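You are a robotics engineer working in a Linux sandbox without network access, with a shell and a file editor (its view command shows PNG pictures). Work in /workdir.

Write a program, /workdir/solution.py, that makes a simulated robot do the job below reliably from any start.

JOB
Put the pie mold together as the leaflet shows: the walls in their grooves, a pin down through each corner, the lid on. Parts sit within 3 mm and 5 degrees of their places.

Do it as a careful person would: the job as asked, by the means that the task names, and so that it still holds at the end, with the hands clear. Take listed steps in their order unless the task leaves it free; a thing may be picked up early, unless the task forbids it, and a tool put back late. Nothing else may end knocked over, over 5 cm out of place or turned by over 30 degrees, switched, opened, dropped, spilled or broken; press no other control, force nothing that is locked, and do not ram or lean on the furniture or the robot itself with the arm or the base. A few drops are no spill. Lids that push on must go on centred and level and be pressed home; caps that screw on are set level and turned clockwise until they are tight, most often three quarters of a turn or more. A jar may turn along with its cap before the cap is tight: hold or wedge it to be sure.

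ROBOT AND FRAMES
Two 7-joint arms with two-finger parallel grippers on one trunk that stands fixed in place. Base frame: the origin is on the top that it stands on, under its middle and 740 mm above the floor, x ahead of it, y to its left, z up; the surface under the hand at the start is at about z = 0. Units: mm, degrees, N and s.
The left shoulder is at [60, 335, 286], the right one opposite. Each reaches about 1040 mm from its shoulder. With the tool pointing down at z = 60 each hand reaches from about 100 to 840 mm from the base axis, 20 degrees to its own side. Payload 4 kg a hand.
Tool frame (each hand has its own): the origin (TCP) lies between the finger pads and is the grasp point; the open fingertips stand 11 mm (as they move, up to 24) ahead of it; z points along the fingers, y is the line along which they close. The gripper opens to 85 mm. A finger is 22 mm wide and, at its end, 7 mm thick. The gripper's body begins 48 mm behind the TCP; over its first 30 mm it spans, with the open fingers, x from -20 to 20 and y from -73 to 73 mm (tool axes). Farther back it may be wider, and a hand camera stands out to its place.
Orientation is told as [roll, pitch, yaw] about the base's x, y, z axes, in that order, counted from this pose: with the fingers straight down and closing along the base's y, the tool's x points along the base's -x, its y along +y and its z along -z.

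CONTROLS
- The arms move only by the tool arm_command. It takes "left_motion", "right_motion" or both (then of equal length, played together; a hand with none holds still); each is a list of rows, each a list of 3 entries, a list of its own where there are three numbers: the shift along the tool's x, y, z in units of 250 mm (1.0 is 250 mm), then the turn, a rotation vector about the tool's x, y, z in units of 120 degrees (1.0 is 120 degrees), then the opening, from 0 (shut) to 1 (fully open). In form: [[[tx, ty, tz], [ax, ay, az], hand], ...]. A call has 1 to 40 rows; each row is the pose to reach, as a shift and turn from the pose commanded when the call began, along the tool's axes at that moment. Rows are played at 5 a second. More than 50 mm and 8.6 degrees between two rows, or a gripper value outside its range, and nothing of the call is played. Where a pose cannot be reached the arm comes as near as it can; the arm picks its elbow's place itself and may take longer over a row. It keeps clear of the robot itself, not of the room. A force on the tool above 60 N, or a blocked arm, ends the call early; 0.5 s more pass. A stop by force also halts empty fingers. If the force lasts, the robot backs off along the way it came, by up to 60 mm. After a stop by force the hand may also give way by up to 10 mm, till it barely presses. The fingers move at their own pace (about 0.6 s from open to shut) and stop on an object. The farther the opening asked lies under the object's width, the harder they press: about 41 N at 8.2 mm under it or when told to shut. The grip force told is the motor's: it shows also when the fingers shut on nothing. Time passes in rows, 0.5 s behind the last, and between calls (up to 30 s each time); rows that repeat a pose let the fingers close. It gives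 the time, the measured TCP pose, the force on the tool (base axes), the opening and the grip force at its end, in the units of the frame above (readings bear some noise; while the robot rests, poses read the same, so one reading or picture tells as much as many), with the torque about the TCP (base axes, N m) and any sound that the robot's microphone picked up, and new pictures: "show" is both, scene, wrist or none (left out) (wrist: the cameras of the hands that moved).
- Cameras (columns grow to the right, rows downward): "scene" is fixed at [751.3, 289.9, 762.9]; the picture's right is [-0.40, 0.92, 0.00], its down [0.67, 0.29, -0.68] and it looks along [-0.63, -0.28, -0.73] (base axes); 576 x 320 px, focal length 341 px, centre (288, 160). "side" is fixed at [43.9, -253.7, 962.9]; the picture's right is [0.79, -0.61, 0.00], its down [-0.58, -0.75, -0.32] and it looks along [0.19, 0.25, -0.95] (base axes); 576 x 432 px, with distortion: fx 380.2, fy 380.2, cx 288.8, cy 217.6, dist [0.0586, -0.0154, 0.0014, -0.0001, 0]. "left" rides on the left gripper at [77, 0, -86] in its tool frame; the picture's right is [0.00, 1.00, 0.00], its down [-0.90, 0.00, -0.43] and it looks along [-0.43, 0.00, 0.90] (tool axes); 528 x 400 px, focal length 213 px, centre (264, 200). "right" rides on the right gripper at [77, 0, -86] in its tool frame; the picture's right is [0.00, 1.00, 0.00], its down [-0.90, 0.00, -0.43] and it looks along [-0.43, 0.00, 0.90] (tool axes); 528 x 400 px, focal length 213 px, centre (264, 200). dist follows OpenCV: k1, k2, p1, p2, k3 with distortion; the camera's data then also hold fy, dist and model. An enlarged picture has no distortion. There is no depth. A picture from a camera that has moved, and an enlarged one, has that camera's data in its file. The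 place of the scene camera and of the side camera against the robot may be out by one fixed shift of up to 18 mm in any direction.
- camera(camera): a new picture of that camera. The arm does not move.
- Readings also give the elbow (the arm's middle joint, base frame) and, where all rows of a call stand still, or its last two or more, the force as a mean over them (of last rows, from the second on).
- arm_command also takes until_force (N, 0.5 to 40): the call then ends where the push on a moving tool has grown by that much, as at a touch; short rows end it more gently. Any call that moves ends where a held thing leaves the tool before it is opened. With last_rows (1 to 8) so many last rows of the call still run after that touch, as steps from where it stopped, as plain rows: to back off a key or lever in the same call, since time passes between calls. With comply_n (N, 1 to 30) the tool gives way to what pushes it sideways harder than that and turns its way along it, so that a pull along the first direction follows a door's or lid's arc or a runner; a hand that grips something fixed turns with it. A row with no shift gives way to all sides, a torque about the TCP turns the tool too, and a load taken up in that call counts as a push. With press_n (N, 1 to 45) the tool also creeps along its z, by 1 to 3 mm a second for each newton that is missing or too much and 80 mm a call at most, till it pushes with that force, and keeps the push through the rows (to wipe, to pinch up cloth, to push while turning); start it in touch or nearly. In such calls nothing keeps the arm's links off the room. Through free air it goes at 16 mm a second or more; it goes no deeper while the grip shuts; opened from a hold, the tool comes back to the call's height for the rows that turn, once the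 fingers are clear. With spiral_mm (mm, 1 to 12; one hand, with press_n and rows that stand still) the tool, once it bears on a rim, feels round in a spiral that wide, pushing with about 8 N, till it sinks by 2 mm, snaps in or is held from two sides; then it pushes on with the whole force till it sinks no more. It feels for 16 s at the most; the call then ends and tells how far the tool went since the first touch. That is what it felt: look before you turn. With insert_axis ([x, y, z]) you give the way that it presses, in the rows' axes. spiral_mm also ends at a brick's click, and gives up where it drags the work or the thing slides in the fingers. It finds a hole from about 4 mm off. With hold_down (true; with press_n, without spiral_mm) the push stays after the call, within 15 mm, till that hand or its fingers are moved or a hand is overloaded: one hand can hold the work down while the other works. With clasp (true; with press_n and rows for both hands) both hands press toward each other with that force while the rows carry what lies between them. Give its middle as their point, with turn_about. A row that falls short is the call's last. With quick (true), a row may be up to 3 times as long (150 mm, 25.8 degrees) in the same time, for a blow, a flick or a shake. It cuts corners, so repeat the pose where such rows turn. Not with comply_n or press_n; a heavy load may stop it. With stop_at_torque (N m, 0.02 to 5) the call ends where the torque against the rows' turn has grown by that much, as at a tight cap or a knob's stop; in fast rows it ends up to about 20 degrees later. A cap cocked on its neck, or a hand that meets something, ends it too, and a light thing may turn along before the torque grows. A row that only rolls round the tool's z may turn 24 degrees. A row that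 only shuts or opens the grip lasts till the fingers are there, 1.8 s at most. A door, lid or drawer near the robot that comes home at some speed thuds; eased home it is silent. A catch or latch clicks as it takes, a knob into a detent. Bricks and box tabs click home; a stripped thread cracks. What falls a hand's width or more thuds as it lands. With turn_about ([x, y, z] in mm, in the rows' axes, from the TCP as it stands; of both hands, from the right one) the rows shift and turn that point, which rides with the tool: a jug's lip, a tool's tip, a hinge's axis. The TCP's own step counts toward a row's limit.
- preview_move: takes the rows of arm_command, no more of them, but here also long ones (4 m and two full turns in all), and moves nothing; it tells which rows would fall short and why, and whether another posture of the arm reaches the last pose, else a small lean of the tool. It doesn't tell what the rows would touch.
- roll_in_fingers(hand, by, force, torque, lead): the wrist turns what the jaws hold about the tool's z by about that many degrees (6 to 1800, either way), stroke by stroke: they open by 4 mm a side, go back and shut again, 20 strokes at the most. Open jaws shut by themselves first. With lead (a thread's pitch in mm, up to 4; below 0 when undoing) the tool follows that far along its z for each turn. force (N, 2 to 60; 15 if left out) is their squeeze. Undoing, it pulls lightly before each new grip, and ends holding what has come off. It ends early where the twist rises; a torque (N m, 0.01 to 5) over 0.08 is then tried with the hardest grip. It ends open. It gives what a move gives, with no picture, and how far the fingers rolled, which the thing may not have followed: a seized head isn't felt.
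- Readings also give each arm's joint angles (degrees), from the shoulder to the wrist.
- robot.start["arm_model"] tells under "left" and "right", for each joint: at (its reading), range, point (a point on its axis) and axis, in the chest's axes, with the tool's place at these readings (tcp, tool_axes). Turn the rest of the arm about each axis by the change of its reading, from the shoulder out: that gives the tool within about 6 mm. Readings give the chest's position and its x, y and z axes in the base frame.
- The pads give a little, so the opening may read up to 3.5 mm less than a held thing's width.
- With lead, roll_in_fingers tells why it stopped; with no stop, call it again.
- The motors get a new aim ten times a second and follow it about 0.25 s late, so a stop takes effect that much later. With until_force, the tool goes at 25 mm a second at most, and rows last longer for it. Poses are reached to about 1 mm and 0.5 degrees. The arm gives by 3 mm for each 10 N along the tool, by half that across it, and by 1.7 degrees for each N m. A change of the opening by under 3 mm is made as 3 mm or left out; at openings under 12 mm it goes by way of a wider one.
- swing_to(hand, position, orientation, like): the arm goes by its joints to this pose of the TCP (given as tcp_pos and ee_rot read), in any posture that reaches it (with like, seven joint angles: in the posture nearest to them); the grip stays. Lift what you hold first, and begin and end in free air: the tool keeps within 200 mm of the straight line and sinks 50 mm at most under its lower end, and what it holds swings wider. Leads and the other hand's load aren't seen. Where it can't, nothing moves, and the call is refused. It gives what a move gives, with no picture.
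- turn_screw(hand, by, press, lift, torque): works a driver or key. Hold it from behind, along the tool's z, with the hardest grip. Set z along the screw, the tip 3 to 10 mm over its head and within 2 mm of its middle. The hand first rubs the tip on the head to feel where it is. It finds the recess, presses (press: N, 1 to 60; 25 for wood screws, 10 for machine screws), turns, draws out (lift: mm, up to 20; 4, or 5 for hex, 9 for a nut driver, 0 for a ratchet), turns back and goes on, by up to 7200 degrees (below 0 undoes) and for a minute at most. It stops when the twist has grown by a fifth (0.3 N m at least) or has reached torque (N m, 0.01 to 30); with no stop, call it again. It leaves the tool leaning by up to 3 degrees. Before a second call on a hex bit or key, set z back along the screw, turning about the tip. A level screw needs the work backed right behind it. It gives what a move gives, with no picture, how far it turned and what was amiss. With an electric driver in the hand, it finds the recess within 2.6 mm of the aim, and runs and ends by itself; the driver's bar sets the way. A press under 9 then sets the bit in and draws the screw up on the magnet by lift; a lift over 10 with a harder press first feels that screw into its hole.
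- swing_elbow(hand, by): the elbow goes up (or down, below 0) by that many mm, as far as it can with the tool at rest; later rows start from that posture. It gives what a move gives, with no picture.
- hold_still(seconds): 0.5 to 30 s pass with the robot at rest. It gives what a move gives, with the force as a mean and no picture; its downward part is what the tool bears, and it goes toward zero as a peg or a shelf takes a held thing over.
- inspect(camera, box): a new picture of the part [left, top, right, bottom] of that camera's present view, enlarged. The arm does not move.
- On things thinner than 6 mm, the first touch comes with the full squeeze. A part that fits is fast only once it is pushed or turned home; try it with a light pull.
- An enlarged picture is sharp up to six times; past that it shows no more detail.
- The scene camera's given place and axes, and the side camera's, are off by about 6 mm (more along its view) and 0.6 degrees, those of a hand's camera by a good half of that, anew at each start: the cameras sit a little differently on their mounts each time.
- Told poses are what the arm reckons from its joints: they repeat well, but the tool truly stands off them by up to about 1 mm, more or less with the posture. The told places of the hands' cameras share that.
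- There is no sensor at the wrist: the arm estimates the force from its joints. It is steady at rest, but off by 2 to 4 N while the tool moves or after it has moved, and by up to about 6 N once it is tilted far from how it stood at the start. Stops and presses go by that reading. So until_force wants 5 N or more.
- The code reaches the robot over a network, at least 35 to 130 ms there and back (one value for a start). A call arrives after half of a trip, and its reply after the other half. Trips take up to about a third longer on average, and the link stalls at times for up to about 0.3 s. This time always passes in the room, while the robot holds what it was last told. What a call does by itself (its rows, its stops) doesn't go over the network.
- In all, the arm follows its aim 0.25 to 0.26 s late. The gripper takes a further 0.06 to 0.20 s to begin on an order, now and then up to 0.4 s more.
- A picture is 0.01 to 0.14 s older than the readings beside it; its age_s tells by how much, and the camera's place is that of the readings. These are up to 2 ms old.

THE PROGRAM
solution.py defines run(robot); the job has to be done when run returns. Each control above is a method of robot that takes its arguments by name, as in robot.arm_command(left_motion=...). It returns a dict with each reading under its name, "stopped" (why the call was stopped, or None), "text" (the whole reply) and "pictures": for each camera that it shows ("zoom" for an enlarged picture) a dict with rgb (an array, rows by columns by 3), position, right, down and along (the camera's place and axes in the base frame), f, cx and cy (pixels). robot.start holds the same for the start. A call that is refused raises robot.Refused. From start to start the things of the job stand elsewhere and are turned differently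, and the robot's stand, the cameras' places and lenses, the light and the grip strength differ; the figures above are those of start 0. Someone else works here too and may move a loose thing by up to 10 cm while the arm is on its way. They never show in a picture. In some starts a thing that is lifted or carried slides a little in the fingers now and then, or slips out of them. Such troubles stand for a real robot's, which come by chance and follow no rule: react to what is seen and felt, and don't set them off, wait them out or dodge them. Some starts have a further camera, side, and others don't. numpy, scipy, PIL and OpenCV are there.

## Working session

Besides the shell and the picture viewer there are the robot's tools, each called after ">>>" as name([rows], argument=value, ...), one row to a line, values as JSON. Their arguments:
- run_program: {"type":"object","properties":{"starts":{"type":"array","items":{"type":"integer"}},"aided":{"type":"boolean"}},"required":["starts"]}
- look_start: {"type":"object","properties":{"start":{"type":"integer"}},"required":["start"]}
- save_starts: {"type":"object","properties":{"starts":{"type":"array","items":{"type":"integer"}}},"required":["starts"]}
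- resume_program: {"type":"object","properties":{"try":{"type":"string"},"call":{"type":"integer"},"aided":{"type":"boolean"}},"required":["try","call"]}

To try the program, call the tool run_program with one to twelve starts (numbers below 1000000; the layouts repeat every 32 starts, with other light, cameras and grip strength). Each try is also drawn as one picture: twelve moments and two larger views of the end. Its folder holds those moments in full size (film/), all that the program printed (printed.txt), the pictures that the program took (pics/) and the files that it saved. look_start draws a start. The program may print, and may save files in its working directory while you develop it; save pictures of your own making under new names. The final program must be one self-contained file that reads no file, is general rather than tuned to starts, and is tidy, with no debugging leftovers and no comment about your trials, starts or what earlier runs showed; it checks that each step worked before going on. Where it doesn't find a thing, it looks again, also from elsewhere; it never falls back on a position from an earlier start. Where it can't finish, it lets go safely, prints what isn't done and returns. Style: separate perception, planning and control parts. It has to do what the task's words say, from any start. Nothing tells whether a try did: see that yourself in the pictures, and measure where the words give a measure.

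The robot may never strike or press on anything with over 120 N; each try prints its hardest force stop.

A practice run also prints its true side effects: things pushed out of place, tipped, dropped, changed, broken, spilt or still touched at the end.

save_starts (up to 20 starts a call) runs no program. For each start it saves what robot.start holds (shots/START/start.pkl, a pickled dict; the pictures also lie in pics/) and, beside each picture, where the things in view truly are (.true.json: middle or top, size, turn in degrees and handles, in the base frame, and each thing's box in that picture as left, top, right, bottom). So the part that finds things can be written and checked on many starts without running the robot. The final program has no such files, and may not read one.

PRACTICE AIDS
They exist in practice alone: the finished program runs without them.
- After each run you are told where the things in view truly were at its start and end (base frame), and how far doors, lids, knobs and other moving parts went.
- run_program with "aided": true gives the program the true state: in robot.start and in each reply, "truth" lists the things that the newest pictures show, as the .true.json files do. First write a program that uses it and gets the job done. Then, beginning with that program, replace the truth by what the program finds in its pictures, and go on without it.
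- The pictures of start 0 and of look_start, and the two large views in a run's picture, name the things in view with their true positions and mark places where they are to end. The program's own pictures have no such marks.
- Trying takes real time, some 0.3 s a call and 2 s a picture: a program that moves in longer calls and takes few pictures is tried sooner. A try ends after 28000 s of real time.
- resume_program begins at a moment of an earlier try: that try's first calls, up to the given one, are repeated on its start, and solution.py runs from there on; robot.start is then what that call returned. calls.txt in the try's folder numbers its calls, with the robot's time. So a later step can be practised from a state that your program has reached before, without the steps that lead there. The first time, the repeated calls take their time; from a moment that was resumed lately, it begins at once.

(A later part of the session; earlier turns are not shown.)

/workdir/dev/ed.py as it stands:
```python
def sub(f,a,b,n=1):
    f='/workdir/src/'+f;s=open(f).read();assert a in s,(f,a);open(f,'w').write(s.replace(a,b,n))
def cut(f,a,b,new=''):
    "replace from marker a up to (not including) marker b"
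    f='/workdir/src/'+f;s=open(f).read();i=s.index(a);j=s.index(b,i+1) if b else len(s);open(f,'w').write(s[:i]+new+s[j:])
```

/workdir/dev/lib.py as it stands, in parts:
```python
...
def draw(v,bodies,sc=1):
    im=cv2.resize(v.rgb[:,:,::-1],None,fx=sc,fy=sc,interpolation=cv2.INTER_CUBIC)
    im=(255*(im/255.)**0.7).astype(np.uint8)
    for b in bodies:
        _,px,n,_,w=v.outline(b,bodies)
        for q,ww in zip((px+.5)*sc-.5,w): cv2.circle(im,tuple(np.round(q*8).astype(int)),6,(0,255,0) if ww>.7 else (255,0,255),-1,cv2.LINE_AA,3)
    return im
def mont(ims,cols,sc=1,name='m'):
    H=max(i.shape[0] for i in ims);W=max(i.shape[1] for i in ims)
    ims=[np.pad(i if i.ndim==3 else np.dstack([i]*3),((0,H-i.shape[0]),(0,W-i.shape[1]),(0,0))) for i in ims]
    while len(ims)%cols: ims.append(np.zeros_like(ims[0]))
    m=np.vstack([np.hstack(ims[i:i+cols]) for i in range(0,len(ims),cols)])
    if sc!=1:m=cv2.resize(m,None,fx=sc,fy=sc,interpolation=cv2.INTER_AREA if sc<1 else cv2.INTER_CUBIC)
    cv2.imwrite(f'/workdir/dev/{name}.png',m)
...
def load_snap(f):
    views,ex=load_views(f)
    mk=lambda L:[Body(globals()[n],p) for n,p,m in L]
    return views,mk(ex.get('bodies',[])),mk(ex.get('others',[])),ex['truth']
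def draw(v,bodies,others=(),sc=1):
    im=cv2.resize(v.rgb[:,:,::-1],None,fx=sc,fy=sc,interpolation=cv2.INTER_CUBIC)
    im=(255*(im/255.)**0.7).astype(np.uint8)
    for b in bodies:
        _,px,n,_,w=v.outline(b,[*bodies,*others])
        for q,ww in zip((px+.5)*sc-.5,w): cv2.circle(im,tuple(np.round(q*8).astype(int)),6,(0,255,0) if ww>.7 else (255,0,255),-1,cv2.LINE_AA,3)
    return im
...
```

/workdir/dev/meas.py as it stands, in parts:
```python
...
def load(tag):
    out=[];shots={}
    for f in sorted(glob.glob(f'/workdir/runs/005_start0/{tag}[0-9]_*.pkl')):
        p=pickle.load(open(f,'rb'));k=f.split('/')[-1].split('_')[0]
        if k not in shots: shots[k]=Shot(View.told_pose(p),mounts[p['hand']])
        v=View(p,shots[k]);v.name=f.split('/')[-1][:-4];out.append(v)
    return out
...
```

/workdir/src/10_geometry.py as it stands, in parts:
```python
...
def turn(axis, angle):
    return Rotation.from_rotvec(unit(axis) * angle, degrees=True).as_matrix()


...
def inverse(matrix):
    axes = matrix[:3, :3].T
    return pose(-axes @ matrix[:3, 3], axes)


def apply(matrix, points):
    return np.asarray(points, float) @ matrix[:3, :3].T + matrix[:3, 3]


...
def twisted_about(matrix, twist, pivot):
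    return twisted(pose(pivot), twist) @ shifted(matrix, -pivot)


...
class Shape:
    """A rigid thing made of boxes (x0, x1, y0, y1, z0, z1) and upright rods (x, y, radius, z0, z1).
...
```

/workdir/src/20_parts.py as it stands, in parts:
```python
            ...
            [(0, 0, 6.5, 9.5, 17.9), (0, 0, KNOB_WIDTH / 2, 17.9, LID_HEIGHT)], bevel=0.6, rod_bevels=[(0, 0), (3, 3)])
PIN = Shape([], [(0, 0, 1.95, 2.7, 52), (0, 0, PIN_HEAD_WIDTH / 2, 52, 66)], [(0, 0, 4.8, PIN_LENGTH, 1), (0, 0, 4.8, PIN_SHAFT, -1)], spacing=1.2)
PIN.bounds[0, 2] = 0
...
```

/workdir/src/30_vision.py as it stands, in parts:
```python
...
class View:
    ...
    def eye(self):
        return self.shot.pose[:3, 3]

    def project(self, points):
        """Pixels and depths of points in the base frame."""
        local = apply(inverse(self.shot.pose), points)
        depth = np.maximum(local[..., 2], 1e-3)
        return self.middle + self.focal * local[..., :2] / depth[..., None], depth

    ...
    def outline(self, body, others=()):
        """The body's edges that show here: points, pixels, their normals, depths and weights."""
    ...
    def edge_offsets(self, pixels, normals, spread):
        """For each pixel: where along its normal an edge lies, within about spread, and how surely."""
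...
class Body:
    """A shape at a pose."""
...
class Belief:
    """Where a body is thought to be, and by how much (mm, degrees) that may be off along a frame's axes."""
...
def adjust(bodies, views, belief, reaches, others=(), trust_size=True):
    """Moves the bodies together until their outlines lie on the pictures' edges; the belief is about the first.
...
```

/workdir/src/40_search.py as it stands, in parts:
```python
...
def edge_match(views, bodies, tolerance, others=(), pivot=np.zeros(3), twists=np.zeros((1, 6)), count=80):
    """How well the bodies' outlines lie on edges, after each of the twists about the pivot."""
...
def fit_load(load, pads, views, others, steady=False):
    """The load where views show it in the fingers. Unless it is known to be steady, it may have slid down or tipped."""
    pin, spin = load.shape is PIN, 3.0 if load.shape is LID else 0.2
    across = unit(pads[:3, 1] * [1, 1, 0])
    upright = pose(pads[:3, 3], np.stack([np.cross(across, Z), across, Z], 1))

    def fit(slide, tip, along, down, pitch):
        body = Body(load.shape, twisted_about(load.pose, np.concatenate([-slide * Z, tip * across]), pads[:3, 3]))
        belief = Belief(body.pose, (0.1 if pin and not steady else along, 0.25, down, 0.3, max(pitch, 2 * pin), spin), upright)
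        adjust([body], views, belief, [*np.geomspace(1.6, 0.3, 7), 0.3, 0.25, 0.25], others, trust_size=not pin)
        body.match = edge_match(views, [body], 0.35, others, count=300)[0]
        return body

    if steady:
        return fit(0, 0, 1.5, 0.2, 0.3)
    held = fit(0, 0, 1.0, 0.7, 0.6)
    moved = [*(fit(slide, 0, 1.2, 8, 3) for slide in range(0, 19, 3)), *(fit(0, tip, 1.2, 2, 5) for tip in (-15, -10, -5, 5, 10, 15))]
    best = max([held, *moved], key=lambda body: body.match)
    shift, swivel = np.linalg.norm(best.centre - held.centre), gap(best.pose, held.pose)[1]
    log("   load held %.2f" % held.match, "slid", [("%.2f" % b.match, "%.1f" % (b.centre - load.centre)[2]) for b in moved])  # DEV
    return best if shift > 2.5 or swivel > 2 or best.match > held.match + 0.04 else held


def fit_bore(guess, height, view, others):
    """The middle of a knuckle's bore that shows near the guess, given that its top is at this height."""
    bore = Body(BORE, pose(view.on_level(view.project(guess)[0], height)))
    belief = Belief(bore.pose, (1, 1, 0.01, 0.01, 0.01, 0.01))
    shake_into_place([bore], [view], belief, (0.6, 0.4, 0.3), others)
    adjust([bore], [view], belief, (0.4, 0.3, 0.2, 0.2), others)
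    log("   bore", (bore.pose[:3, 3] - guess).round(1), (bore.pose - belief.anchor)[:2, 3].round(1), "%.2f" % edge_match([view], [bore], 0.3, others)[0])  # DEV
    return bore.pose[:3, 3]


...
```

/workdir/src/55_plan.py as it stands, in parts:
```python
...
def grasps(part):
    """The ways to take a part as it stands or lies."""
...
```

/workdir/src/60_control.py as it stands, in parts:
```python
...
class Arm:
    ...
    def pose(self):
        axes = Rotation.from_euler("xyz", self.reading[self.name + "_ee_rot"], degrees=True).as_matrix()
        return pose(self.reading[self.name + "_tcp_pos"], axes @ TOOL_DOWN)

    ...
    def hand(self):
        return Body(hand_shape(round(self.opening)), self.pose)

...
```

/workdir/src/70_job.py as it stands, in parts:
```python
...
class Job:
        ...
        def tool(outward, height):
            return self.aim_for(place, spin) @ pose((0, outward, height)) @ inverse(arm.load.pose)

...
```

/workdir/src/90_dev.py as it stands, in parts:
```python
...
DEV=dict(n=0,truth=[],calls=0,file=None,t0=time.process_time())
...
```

View /workdir/dev/m.png

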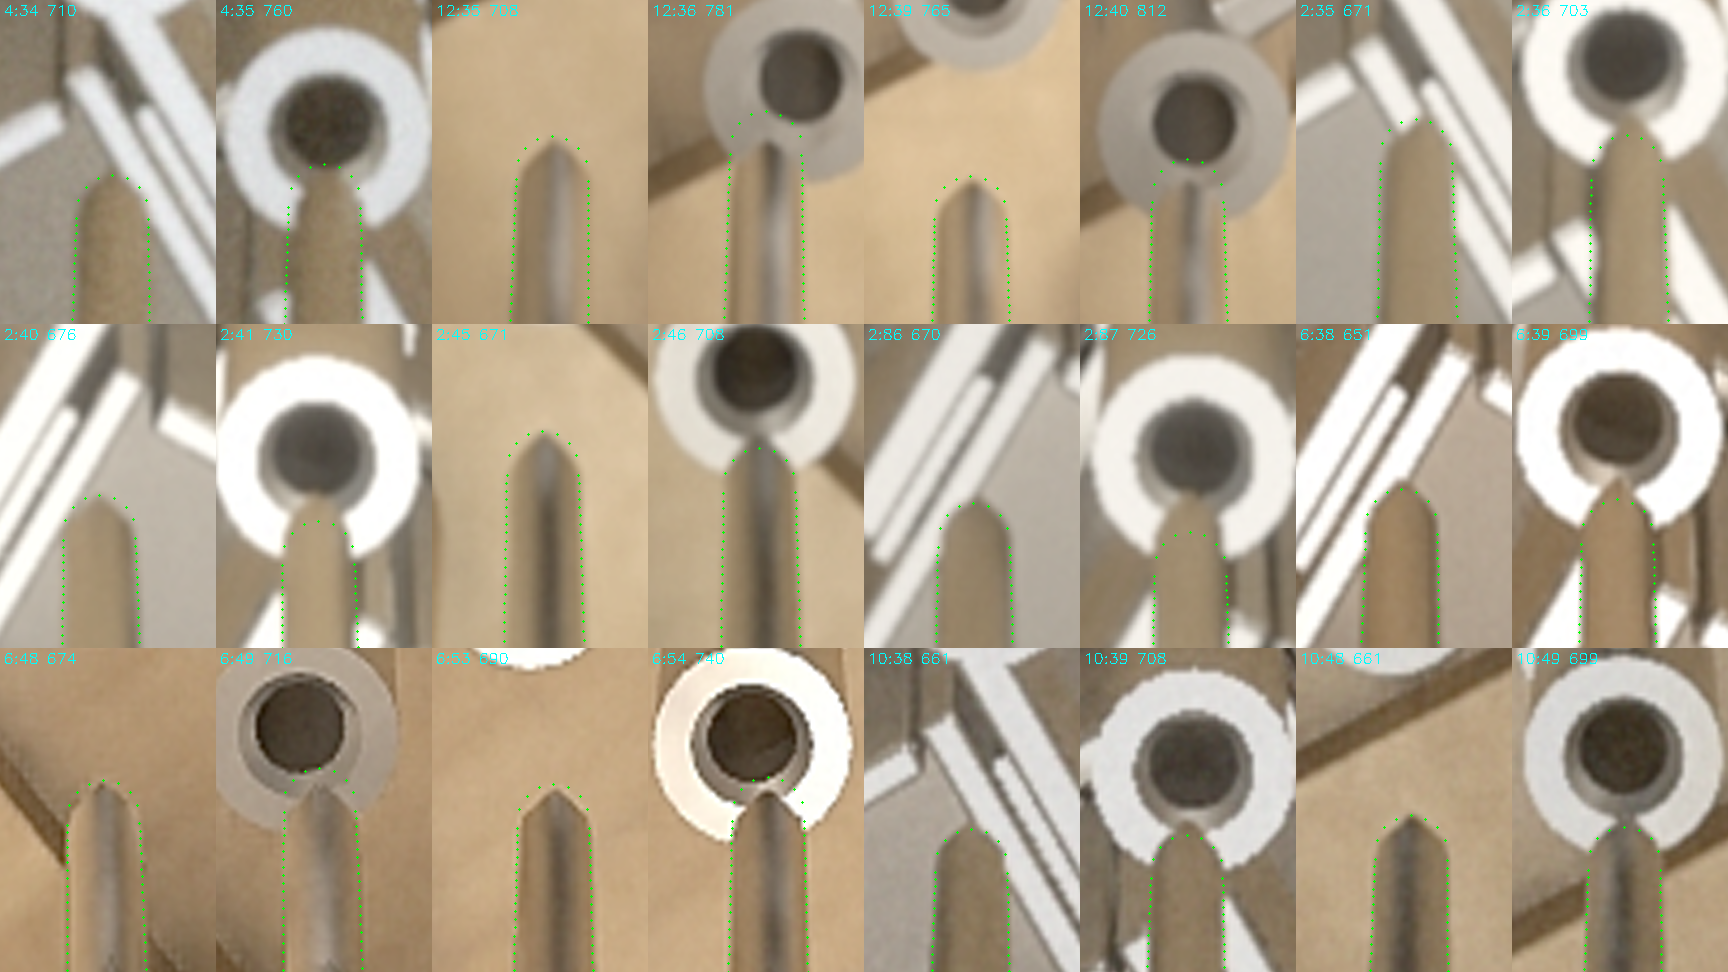

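```bash
cd /workdir && cat > /tmp/e.py <<'EOF'
exec(open('/workdir/dev/ed.py').read())
sub('20_parts.py','(0, 0, 1.95, 2.7, 52)','(0, 0, 1.95, 3.0, 52)')
sub('20_parts.py','BORE = ','''PIN_POINT = Shape(strokes=[((0, 0, -2), (1.6, side * 1.2, 3.3), X) for side in (-1, 1)], spacing=0.7)
BORE = ''')
cut('40_search.py','    def fit(slide, tip, along','    best = max([held','''    def fit(slide, tip, along, down, pitch):
        body = Body(load.shape, twisted_about(load.pose, np.concatenate([-slide * Z, tip * across]), pads[:3, 3]))
        belief = Belief(body.pose, (0.1 if pin and not steady else along, 0.25, down, 0.3, 0.05 if pin else pitch, spin), upright)
        adjust([body], views, belief, [*np.geomspace(1.6, 0.3, 7), 0.3, 0.25, 0.25], others, trust_size=not pin)
        body.match = edge_match(views, [body], 0.35, others, count=300)[0]
        return body

    if steady:
        return fit(0, 0, 1.5, 0.2, 0.3)
    held = fit(0, 0, 1.0, 0.7, 0.6)
    moved = [fit(slide, 0, 1.2, 8, 3) for slide in range(0, 19, 3)]
    moved += [fit(0, tip, 1.2, 2, 5) for tip in (-15, -10, -5, 5, 10, 15) if not pin]
''')
sub('40_search.py','def fit_bore(','''def fit_point(pin, pads, view):
    """Tips a held pin between the pads until its point lies where the view shows it."""
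    axis, across = pin.pose[:3, 2], pads[:3, 1]
    point = pose(pin.pose[:3, 3], np.stack([np.cross(across, axis), across, axis], 1))
    if apply(inverse(point), view.eye)[0] < 0:
        point = point @ pose(axes=turn(Z, 180))

    def fit(twist):
        _, pixels, normals, _, _ = view.outline(Body(PIN_POINT, twisted_about(point, twist, pads[:3, 3])))
        if len(pixels) < len(PIN_POINT.edges):
            return 0.0
        sure = view.edge_offsets(pixels, normals, np.full(len(pixels), 0.8))[1]
        return sure.reshape(2, -1).mean(1).prod() / (1 + (np.linalg.norm(twist) / 6) ** 2)

    twists = [np.concatenate([np.zeros(3), tip * across]) for tip in np.arange(-12, 12, 0.1)]
    best = max(twists, key=fit)
    log("   point %.1f %.2f" % (best[3:] @ across, fit(best)), "second %.2f" % max(fit(t) for t in twists if np.linalg.norm(t - best) > 0.8))  # DEV
    if fit(best) > 0.05:
        pin.pose = twisted_about(pin.pose, best, pads[:3, 3])


def fit_bore(''')
EOF
python /tmp/e.py; cat > /tmp/s.py <<'EOF'
exec(open('/workdir/dev/lib.py').read())
out=[]
log=lambda *a:out.append(' '.join(map(str,a))) if 'point' in a[0] else None
for s in (4,12,2,6,10):
  d='/workdir/runs/016_start%d'%s;k=0
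  for f in sorted(glob.glob(d+'/*_sight.pkl')):
    ex=pickle.load(open(f,'rb'))['extra']
    if ex['bodies'][0][0]!='PIN': continue
    views,bodies,others,T=load_snap(f);tool=views[0].shot.hand[0].pose
    g=grasps(Body(PIN,np.eye(4)))[0];pads=tool@g.pads
    b=Body(PIN,tool@inverse(g.tool))
    b=fit_load(b,pads,views,others,True);b=fit_load(b,pads,views,others,True);fit_point(b,pads,views[1])
    loc=inverse(tool)@b.pose;k+=1
    print(s,f[-13:-10],'tip',loc[:2,3].round(1),out[-1],end='\n' if k%2==0 else '  |  ')
EOF
python /tmp/s.py
```

```text
4 034 tip [-1.3  0.3]    point -0.1 0.53 second 0.00  |  4 035 tip [-1.2  0.1]    point 2.3 0.01 second 0.00
12 035 tip [0.3 0.7]    point -0.9 0.84 second 0.01  |  12 036 tip [0.4 0.6]    point -0.8 0.74 second 0.02
12 037 tip [-1.  -0.1]    point -2.3 0.48 second 0.00  |  12 038 tip [-1.  -0.2]    point -2.3 0.35 second 0.01
12 039 tip [ 1.4 -0.1]    point 10.5 0.00 second 0.00  |  12 040 tip [1.5 0. ]    point 1.3 0.02 second 0.01
2 035 tip [0.4 0.7]    point 1.3 0.04 second 0.01  |  2 036 tip [1.2 0.4]    point 0.9 0.09 second 0.01
2 040 tip [-1.3 -0.5]    point -0.9 0.47 second 0.00  |  2 041 tip [-0.5 -0.2]    point -1.4 0.01 second 0.00
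2 045 tip [2.1 0.2]    point 1.8 0.67 second 0.01  |  2 046 tip [1.7 0.2]    point 1.4 0.32 second 0.00
2 047 tip [1.9 0.1]    point 1.6 0.80 second 0.03  |  2 048 tip [1.9 0.1]    point 1.6 0.19 second 0.02
2 049 tip [1.8 0.1]    point 1.5 0.81 second 0.03  |  2 050 tip [1.6 0.1]    point 1.3 0.80 second 0.00
2 053 tip [ 4.4 -0.1]    point -12.0 0.00 second 0.00  |  2 054 tip [ 3.8 -0.2]    point -0.4 0.42 second 0.00
2 058 tip [-0.4  0.7]    point 0.1 0.75 second 0.02  |  2 059 tip [-0.6  0.4]    point -0.0 0.03 second 0.00
2 060 tip [-1.1 -0.1]    point -0.3 0.83 second 0.03  |  2 061 tip [-0.8 -0.1]    point 2.4 0.00 second 0.00
2 062 tip [-1.2 -0.3]    point -0.4 0.83 second 0.01  |  2 063 tip [-1.4 -0.3]    point -0.5 0.97 second 0.02
2 066 tip [-3. -0.]    point -1.8 0.52 second 0.09  |  2 067 tip [-2.3  0.1]    point -2.4 0.17 second 0.00
2 077 tip [ 0.3 -0.1]    point -0.2 0.83 second 0.02  |  2 078 tip [ 0.2 -0.2]    point -0.3 0.86 second 0.00
2 079 tip [ 0.2 -0.1]    point -0.3 0.85 second 0.01  |  2 080 tip [ 0.1 -0.1]    point -0.4 0.09 second 0.00
2 081 tip [-0. -0.]    point -0.5 0.89 second 0.01  |  2 082 tip [-0.2 -0.1]    point -0.7 0.12 second 0.01
2 086 tip [-1.4  0.1]    point -0.8 0.51 second 0.34  |  2 087 tip [-0.8  0.1]    point -2.9 0.00 second 0.00
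6 038 tip [-0.5 -0.1]    point -0.1 0.48 second 0.07  |  6 039 tip [-0.8 -0.1]    point -0.2 0.35 second 0.01
6 043 tip [ 0.2 -0.6]    point -0.2 0.91 second 0.02  |  6 044 tip [-0.1 -0.6]    point -0.4 0.65 second 0.05
6 048 tip [ 0.7 -0.2]    point 0.6 0.56 second 0.00  |  6 049 tip [ 0.6 -0.2]    point 0.5 0.56 second 0.04
6 053 tip [0.4 0.8]    point -0.3 0.65 second 0.00  |  6 054 tip [0.3 0.7]    point -0.4 0.39 second 0.07
10 038 tip [-1.6  0. ]    point -1.1 0.55 second 0.00  |  10 039 tip [-1.7 -0. ]    point -1.0 0.23 second 0.01
10 043 tip [-0.6  0.7]    point -0.4 0.53 second 0.18  |  10 044 tip [-0.8  0.6]    point -0.5 0.06 second 0.00
10 048 tip [-1.2  0.4]    point -0.2 0.91 second 0.01  |  10 049 tip [-1.5  0.3]    point -0.5 0.51 second 0.01
10 053 tip [-0.9  0.6]    point -0.9 0.88 second 0.00  |  10 054 tip [-1.1  0.4]    point -1.1 0.79 second 0.28
```

```bash
cd /workdir && cat > /tmp/s2.py <<'EOF'
exec(open('/workdir/dev/lib.py').read())
log=lambda *a:None
ims=[]
for s,ns in ((12,(39,40,35)),(2,(35,53,86,41)),(10,(44,))):
  d='/workdir/runs/016_start%d'%s
  for n in ns:
    views,bodies,others,T=load_snap(glob.glob(d+'/%03d_*.pkl'%n)[0]);tool=views[0].shot.hand[0].pose
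    g=grasps(Body(PIN,np.eye(4)))[0];pads=tool@g.pads
    b=Body(PIN,tool@inverse(g.tool))
    b=fit_load(b,pads,views,others,True);b=fit_load(b,pads,views,others,True);fit_point(b,pads,views[1])
    v=views[1];c=v.project(b.pose[:3,3])[0].astype(int);x0,y0=c[0]-18,max(c[1]-26,0)
    im=cv2.resize(draw(v,[])[y0:y0+52,x0:x0+36],None,fx=6,fy=6,interpolation=cv2.INTER_CUBIC)
    p=pose(b.pose[:3,3],np.stack([np.cross(pads[:3,1],b.pose[:3,2]),pads[:3,1],b.pose[:3,2]],1))
    if apply(inverse(p),v.eye)[0]<0:p=p@pose(axes=turn(Z,180))
    px=v.outline(Body(PIN_POINT,p))[1];print(s,n,len(px),len(PIN_POINT.edges),v.grain,c)
    for q in px: cv2.circle(im,tuple(((q-[x0,y0]+.5)*6).astype(int)),1,(0,255,0),-1)
    ims.append(im)
mont(ims,8)
EOF
python /tmp/s2.py
```

```text
12 39 16 16 0.006336639169603586 [263 122]
12 40 16 16 0.006066503468900919 [261 105]
12 35 16 16 0.0066728852689266205 [266 140]
2 35 16 16 0.007022039964795113 [264 133]
2 53 16 16 0.0071382368914783 [261 116]
2 86 16 16 0.00813047681003809 [260 139]
2 41 16 16 0.007598425727337599 [262 112]
10 44 16 16 0.011263136751949787 [267 114]
```

View /workdir/dev/m.png

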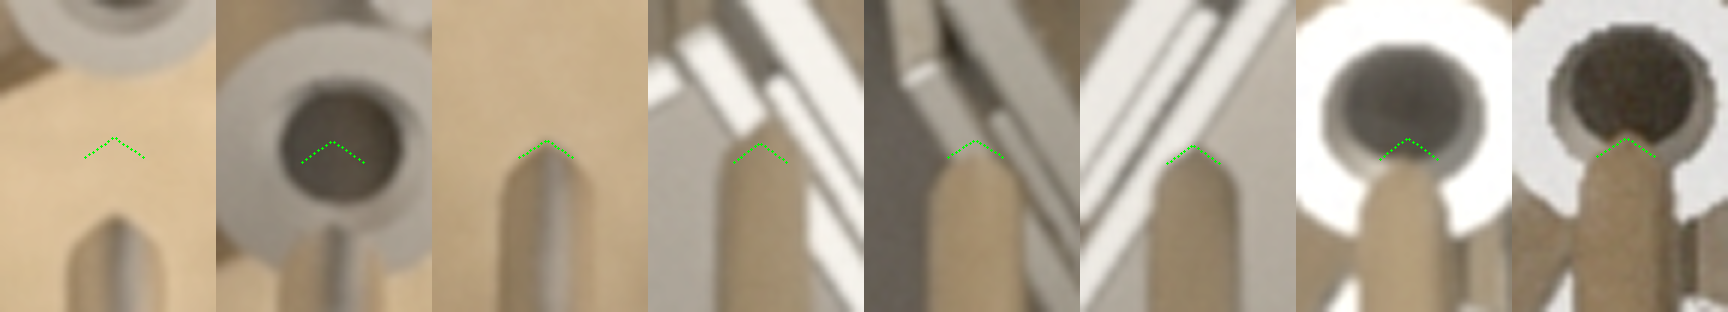

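```bash
cd /workdir && ls && wc -l src/*.py && cat src/00_head.py src/10_geometry.py src/20_parts.py
```

```text
dev
pics
runs
shots
solution.py
src
start0
    10 src/00_head.py
   209 src/10_geometry.py
   117 src/20_parts.py
   217 src/30_vision.py
   349 src/40_search.py
   141 src/45_table.py
    64 src/50_arm.py
   257 src/55_plan.py
   249 src/60_control.py
   343 src/70_job.py
    45 src/90_dev.py
  2001 total
"""Puts the pie mold together: long walls, short walls, four corner pins, then the lid."""

import functools
import itertools

import cv2
import numpy as np
from scipy.spatial.transform import Rotation


# ======================================================================================
# Geometry: poses are 4 x 4 matrices, lengths are mm, angles are degrees
# ======================================================================================

X, Y, Z = np.eye(3)
TOOL_DOWN = np.diag([-1.0, 1.0, -1.0])


def unit(v):
    v = np.asarray(v, float)
    return v / np.maximum(np.linalg.norm(v, axis=-1, keepdims=True), 1e-9)


def turn(axis, angle):
    return Rotation.from_rotvec(unit(axis) * angle, degrees=True).as_matrix()


def pose(position=(0, 0, 0), axes=np.eye(3)):
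    matrix = np.eye(4)
    matrix[:3, :3], matrix[:3, 3] = axes, position
    return matrix


def inverse(matrix):
    axes = matrix[:3, :3].T
    return pose(-axes @ matrix[:3, 3], axes)


def apply(matrix, points):
    return np.asarray(points, float) @ matrix[:3, :3].T + matrix[:3, 3]


def shifted(matrix, shift):
    return pose(matrix[:3, 3] + shift, matrix[:3, :3])


def twisted(matrix, twist):
    """The pose after a shift and a turn about its own origin, both along the base's axes."""
    axes = Rotation.from_rotvec(twist[3:], degrees=True).as_matrix()
    return pose(matrix[:3, 3] + twist[:3], axes @ matrix[:3, :3])


def twisted_about(matrix, twist, pivot):
    return twisted(pose(pivot), twist) @ shifted(matrix, -pivot)


def backed_off(tool, distance):
    return tool @ pose(-distance * Z)


def level(matrix):
    """The pose set flat on the table."""
    return pose(matrix[:3, 3] * [1, 1, 0], turn(Z, heading(matrix[:3, 0])))


def twist_between(first, second):
    spin = Rotation.from_matrix(second[:3, :3] @ first[:3, :3].T).as_rotvec(degrees=True)
    return np.concatenate([second[:3, 3] - first[:3, 3], spin])


def gap(first, second):
    """How far two poses are apart: (mm, degrees)."""
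    twist = twist_between(first, second)
    return np.linalg.norm(twist[:3]), np.linalg.norm(twist[3:])


def angle_between(a, b):
    return np.degrees(np.arccos(np.clip(unit(a) @ unit(b), -1, 1)))


def heading(vector):
    return np.degrees(np.arctan2(vector[1], vector[0]))


def cross_matrix(v):
    return np.array([[0, -v[2], v[1]], [v[2], 0, -v[0]], [-v[1], v[0], 0]])


def carry_over(source, target):
    """The matrix that takes a twist about the point source to the same motion about target."""
    matrix = np.eye(6)
    matrix[:3, 3:] = -cross_matrix(target - source) * np.pi / 180
    return matrix


class Shape:
    """A rigid thing made of boxes (x0, x1, y0, y1, z0, z1) and upright rods (x, y, radius, z0, z1).

    circles (x, y, radius, z, facing) and strokes (start, end, facing) are lines drawn on its faces.
    """

    def __init__(self, boxes=(), rods=(), circles=(), strokes=(), bevel=0.5, rod_bevels=None, spacing=3.0):
        boxes = np.array(boxes, float).reshape(-1, 3, 2)
        self.low, self.high = boxes.min(2), boxes.max(2)
        self.rods = np.array(rods, float).reshape(-1, 5)
        self.spacing = spacing
        rod_bevels = rod_bevels or [(0.0, 0.0)] * len(self.rods)
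        edges = []
        for low, high in zip(self.low, self.high):
            edges += self._box_edges(low, high, bevel)
        for (x, y, radius, z0, z1), (lower, upper) in zip(self.rods, rod_bevels):
            edges += [self._circle(x, y, radius, z0, -1, lower), self._circle(x, y, radius, z1, 1, upper)]
        edges += [self._circle(*circle) for circle in circles]
        edges += [self._line(np.array(a, float), np.array(b, float), facing, facing, 0.0) for a, b, facing in strokes]
        edges = np.vstack(edges)
        self.bounds = np.array([edges[:, :3].min(0), edges[:, :3].max(0)])
        self.skeleton = edges[:, :3]
        self.rod_bevels = rod_bevels
        self.edges = edges[self.distance(edges[:, :3] + 0.15 * (edges[:, 6:9] + edges[:, 9:12])) > 0.02]

    def _line(self, start, end, face_a, face_b, bevel):
        count = max(1, round(np.linalg.norm(end - start) / self.spacing))
        points = start + np.outer((np.arange(count) + 0.5) / count, end - start)
        rest = np.concatenate([unit(end - start), face_a, face_b, [bevel]])
        return np.hstack([points, np.tile(rest, (count, 1))])

    def _box_edges(self, low, high, bevel):
        lines = []
        for along in range(3):
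            first, second = (along + 1) % 3, (along + 2) % 3
            for side_a, side_b in itertools.product((-1, 1), repeat=2):
                start = low.copy()
                start[first] = high[first] if side_a > 0 else low[first]
                start[second] = high[second] if side_b > 0 else low[second]
                end = start.copy()
                end[along] = high[along]
                lines.append(self._line(start, end, side_a * np.eye(3)[first], side_b * np.eye(3)[second], bevel))
        return lines

    def _circle(self, x, y, radius, z, facing, bevel=None):
        count = max(12, round(3 * np.pi * radius / self.spacing))
        angles = (np.arange(count) + 0.5) * 2 * np.pi / count
        radial = np.stack([np.cos(angles), np.sin(angles), np.zeros(count)], 1)
        face = np.tile(facing * Z, (count, 1))
        return np.hstack([[x, y, z] + radius * radial, np.cross(Z, radial), face,
                          face if bevel is None else radial, np.full((count, 1), bevel or 0.0)])

    @property
    def centre(self):
        return self.bounds.mean(0)

    @property
    def radius(self):
        return np.linalg.norm(self.bounds[1] - self.bounds[0]) / 2

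    def cloud(self):
        """Points all over the surface."""
        def span(start, end):
            return np.linspace(start, end, 2 + int((end - start) / (1.7 * self.spacing)))

        clouds = []
        for low, high in zip(self.low, self.high):
            grid = np.stack(np.meshgrid(*map(span, low, high)), -1).reshape(-1, 3)
            clouds.append(grid[((grid == low) | (grid == high)).any(1)])
        for x, y, radius, z0, z1 in self.rods:
            clouds += [self._circle(x, y, radius, z, 1)[:, :3] for z in span(z0, z1)]
        return np.vstack(clouds)

    def distance(self, points):
        """How far points of the shape's own frame lie outside it (below 0 inside)."""
        points = points[:, None]
        out = np.maximum(self.low - points, points - self.high)
        to_boxes = np.linalg.norm(np.maximum(out, 0), axis=2) + np.minimum(out.max(2), 0)
        radial = np.linalg.norm(points[..., :2] - self.rods[:, :2], axis=2) - self.rods[:, 2]
        axial = np.maximum(self.rods[:, 3] - points[..., 2], points[..., 2] - self.rods[:, 4])
        to_rods = np.hypot(np.maximum(radial, 0), np.maximum(axial, 0)) + np.minimum(np.maximum(radial, axial), 0)
        return np.hstack([to_boxes, to_rods]).min(1, initial=1e3)

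    def hides(self, points, eye):
        """Which of the points the shape hides from the eye (all in the shape's own frame)."""
        rays = eye - points
        rays = np.where(np.abs(rays) < 1e-6, 1e-6, rays)[:, None]
        points = points[:, None]
        a, b = (self.low - points) / rays, (self.high - points) / rays
        hidden = (np.maximum(np.minimum(a, b).max(2), 0) < np.minimum(np.maximum(a, b).min(2), 1)).any(1)
        offset = points[..., :2] - self.rods[:, :2]
        square = (rays[..., :2] ** 2).sum(2)
        middle = -(offset * rays[..., :2]).sum(2) / square
        half = np.sqrt(np.maximum(middle ** 2 - ((offset ** 2).sum(2) - self.rods[:, 2] ** 2) / square, 0))
        a, b = (self.rods[:, 3] - points[..., 2]) / rays[..., 2], (self.rods[:, 4] - points[..., 2]) / rays[..., 2]
        enter = np.maximum(np.maximum(middle - half, np.minimum(a, b)), 0)
        leave = np.minimum(np.minimum(middle + half, np.maximum(a, b)), 1)
        return hidden | (enter < leave).any(1)

    def outline(self, eye):
        """The edges that the eye sees: points, their directions, and whether they are contours."""
        corner, along, face_a, face_b, bevel = np.split(self.edges, [3, 6, 9, 12], axis=1)
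        sight = unit(eye - corner)
        front_a, front_b = (face_a * sight).sum(1) > 0.03, (face_b * sight).sum(1) > 0.03
        contour = front_a != front_b
        outward = unit(face_a + face_b)
        across = unit(np.cross(along, sight))
        across *= np.sign((across * outward).sum(1))[:, None]
        points = corner - bevel * (face_a + face_b) + bevel * np.where(contour[:, None], across, outward)
        keep = (front_a | front_b) & (np.abs((along * sight).sum(1)) < 0.97)
        found = [(points[keep], along[keep], contour[keep], (corner + 0.1 * outward)[keep])]
        for (x, y, radius, z0, z1), (lower, upper) in zip(self.rods, self.rod_bevels):
            offset = eye[:2] - [x, y]
            if np.linalg.norm(offset) > max(radius + 1, 0.2 * abs(eye[2] - z1)):
                heights = np.arange(z0 + lower + 1, z1 - upper - 0.5, self.spacing / 1.5)
                for side in (-1, 1):
                    angle = np.arctan2(offset[1], offset[0]) + side * np.arccos(radius / np.linalg.norm(offset))
                    radial = np.array([np.cos(angle), np.sin(angle), 0])
                    line = [x, y, 0] + radius * radial + np.outer(heights, Z)
                    found.append((line, np.tile(Z, (len(line), 1)), np.ones(len(line), bool), line + 0.15 * radial))
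        points, along, contour, probes = (np.concatenate(column) for column in zip(*found))
        seen = ~self.hides(probes, eye)
        return points[seen], along[seen], contour[seen]
# ======================================================================================
# The kit: shapes of the parts, and their places on the base
# ======================================================================================

WALL_HEIGHT, WALL_THICKNESS = 66.0, 2.5
GROOVE_FLOOR, BOARD_TOP = 4.0, 8.0
CORNER = np.array([84.25, 44.25])
PIN_LENGTH, PIN_SHAFT, PIN_HEAD_MIDDLE, PIN_HEAD_WIDTH = 68.0, 50.0, 59.0, 13.5
LID_HEIGHT, LID_LIP, KNOB_WIDTH = 32.0, 7.0, 23.7


def wall_shape(plate, foot, knuckle, knuckle_low, chevrons):
    """Origin under the middle of the foot, x along the wall, y out of the mold, z up."""
    knuckle_high = knuckle_low + 19.8
    boxes = [(-foot, foot, -5.2, 5.2, 0, 3.1), (-plate, plate, -1.27, 1.27, 3.1, WALL_HEIGHT - 0.25)]
    rods, circles, strokes = [], [], []
    for end in (-1, 1):
        boxes.append((end * (knuckle - 25.7), end * (knuckle - 5.5), 3, 6, knuckle_low + 1.9, knuckle_high - 2.2))
        rods.append((end * knuckle, 8, 5.95, knuckle_low, knuckle_high))
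        circles.append((end * knuckle, 8, 3.7, knuckle_high, 1))
    for x in 8.0 * np.arange(-chevrons, chevrons + 1):
        strokes += [((x - 3.4, 1.6, 33.8), (x + 4.4, 1.6, z), Y) for z in (11, 57.5)]
    shape = Shape(boxes, rods, circles, strokes, bevel=0.45)
    shape.half_plate, shape.knuckle_top = plate, np.array([knuckle, 8, knuckle_high])
    return shape


def base_shape():
    boxes = [(-87.5, 87.5, -47.5, 47.5, 0, GROOVE_FLOOR), (-70.2, 70.2, -29.8, 29.8, GROOVE_FLOOR, 8)]
    for side in (-1, 1):
        boxes += [(-87.5, 87.5, side * 42.7, side * 47.5, GROOVE_FLOOR, 8),
                  (side * 82.7, side * 87.5, -42.7, 42.7, GROOVE_FLOOR, 8)]
        boxes += [(side * 70.6, side * 82.7, end * 30.6, end * 42.7, GROOVE_FLOOR, 8) for end in (-1, 1)]
    return Shape(boxes, bevel=0.8, spacing=4.0)


LONG_WALL = wall_shape(74.1, 69.7, CORNER[0], 26.0, 6)
SHORT_WALL = wall_shape(37.7, 29.7, CORNER[1], 46.2, 1)
BASE = base_shape()
LID = Shape([(-78.2, 78.2, -38.2, 38.2, LID_LIP, 9.5), (-74, 74, -34, 34, 0, LID_LIP)],
            [(0, 0, 6.5, 9.5, 17.9), (0, 0, KNOB_WIDTH / 2, 17.9, LID_HEIGHT)], bevel=0.6, rod_bevels=[(0, 0), (3, 3)])
PIN = Shape([], [(0, 0, 1.95, 3.0, 52), (0, 0, PIN_HEAD_WIDTH / 2, 52, 66)], [(0, 0, 4.8, PIN_LENGTH, 1), (0, 0, 4.8, PIN_SHAFT, -1)], spacing=1.2)
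PIN.bounds[0, 2] = 0
PIN_POINT = Shape(strokes=[((0, 0, -2), (1.6, side * 1.2, 3.3), X) for side in (-1, 1)], spacing=0.7)
BORE = Shape(circles=[(0, 0, 5.95, 0, 1), (0, 0, 3.7, 0, 1), (0, 0, 2.6, -1.5, 1)], spacing=1.0)
WALLS = (LONG_WALL, SHORT_WALL)
NAMES = {LONG_WALL: "long wall", SHORT_WALL: "short wall", PIN: "corner pin", LID: "lid"}

SOCKET = Shape([], [(0, 0, 10, 0, 26)], spacing=2.5)
LEAFLET = Shape([(-210, 210, -1.5, 1.5, 0, 297)], spacing=8.0)
EASEL = Shape([(-210, 210, 60, 195, 0, 100), (-210, 210, 110, 195, 100, 190)], spacing=12.0)
BACKDROP = Shape([(-420, 420, 235, 260, 0, 800)], spacing=20.0)


class Place:
    """Where a part belongs, in the frame of the mold's base; it may sit there turned by any of turns."""

    def __init__(self, shape, position, yaw=0.0, turns=(0,)):
        self.shape, self.pose, self.turns = shape, pose(position, turn(Z, yaw)), turns


PLACES = [
    *(Place(LONG_WALL, (0, side * 36.25, GROOVE_FLOOR), 90 - 90 * side) for side in (1, -1)),
    *(Place(SHORT_WALL, (side * 76.25, 0, GROOVE_FLOOR), -90 * side) for side in (1, -1)),
    *(Place(PIN, (*(CORNER * sides), GROOVE_FLOOR + SHORT_WALL.knuckle_top[2] - PIN_SHAFT), turns=range(0, 360, 30))
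      for sides in itertools.product((1, -1), repeat=2)),
    Place(LID, (0, 0, GROOVE_FLOOR + WALL_HEIGHT - LID_LIP), turns=(0, 180)),
]
MOLD_ROOM = Shape([(-92, 92, -52, 52, 0, 200)], spacing=8.0)


def assembly(places):
    """The base with parts in these places, as one shape."""
    boxes, rods = [], []
    for shape, where in [(BASE, np.eye(4)), *((place.shape, place.pose) for place in places)]:
        boxes += list(np.dstack([apply(where, shape.low), apply(where, shape.high)]))
        rods += [(*apply(where, (x, y, 0))[:2], radius, z0 + where[2, 3], z1 + where[2, 3]) for x, y, radius, z0, z1 in shape.rods]
    return Shape(boxes, rods, bevel=0.6, spacing=4.0)


# ======================================================================================
# The robot's own shapes
# ======================================================================================

FULL_OPENING, WRIST_BACK = 85.0, 309.5
ARM_FOOT = Shape([], [(0, 0, 52, 0, 200), (0, 0, 66, 200, 340)], spacing=15.0)
TRUNK = Shape([(-40, 70, -30, 30, 0, 130)], [(0, 0, 52, 0, 130), (-10, 0, 32, 130, 900)], spacing=15.0)


def open_fingers():
    """The lines that the hand's camera sees on the open fingers, in the tool frame."""
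    lines = [((11, 44.6, -24), (11, 44.6, 7)), ((11, 49.75, -24), (11, 49.75, 7)), ((-11.6, 43.3, -15), (-11.6, 43.3, 4)),
             ((-5, 43.3, 12.5), (5, 43.3, 12.5)), *3 * [((11, 45.2, z), (11, 49.2, z)) for z in (-25.85, 8.55)]]
    return Shape(strokes=[(*(np.array(line) * [1, side, 1]), X) for line in lines for side in (1, -1)], spacing=1.0)


OPEN_FINGERS = open_fingers()


def fingertip(opening):
    """How far ahead of the TCP the fingers end; they swing forward as they shut."""
    return -32.7 + np.sqrt(57.15 ** 2 - (opening / 2 - 5) ** 2)


@functools.lru_cache(maxsize=None)
def hand_shape(opening):
    """Fingers, linkage, palm, cameras and wrist in the tool frame."""
    inner, tip = opening / 2, fingertip(opening)
    boxes = [(-20, 20, -42, 42, -95, -48), (-54, -26, -18, 18, -122, -78),
             (38, 101, -22, 22, -128, -97), (88, 101, -22, 22, -97, -80), (36, 86, -44, 44, -181, -122)]
    for side in (-1, 1):
        boxes += [(-11, 11, side * inner, side * (inner + 7), tip - 37.5, tip),
                  (-9, 9, side * (inner + 7), side * (inner + 13.5), tip - 37.5, tip - 6),
                  (-19.5, 19.5, side * 0.85 * inner, side * (inner + 31), tip - 52, tip - 37.5),
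                  (-19.5, 19.5, side * max(inner - 25, 0), side * (0.55 * inner + 50), tip - 70, tip - 52),
                  (-14, 14, side * 20, side * (0.25 * inner + 63), -92, tip - 70)]
    return Shape(boxes, [(0, 0, 39, -260, -95), (0, 0, 50, -WRIST_BACK - 45, -260)], spacing=7.0)
```

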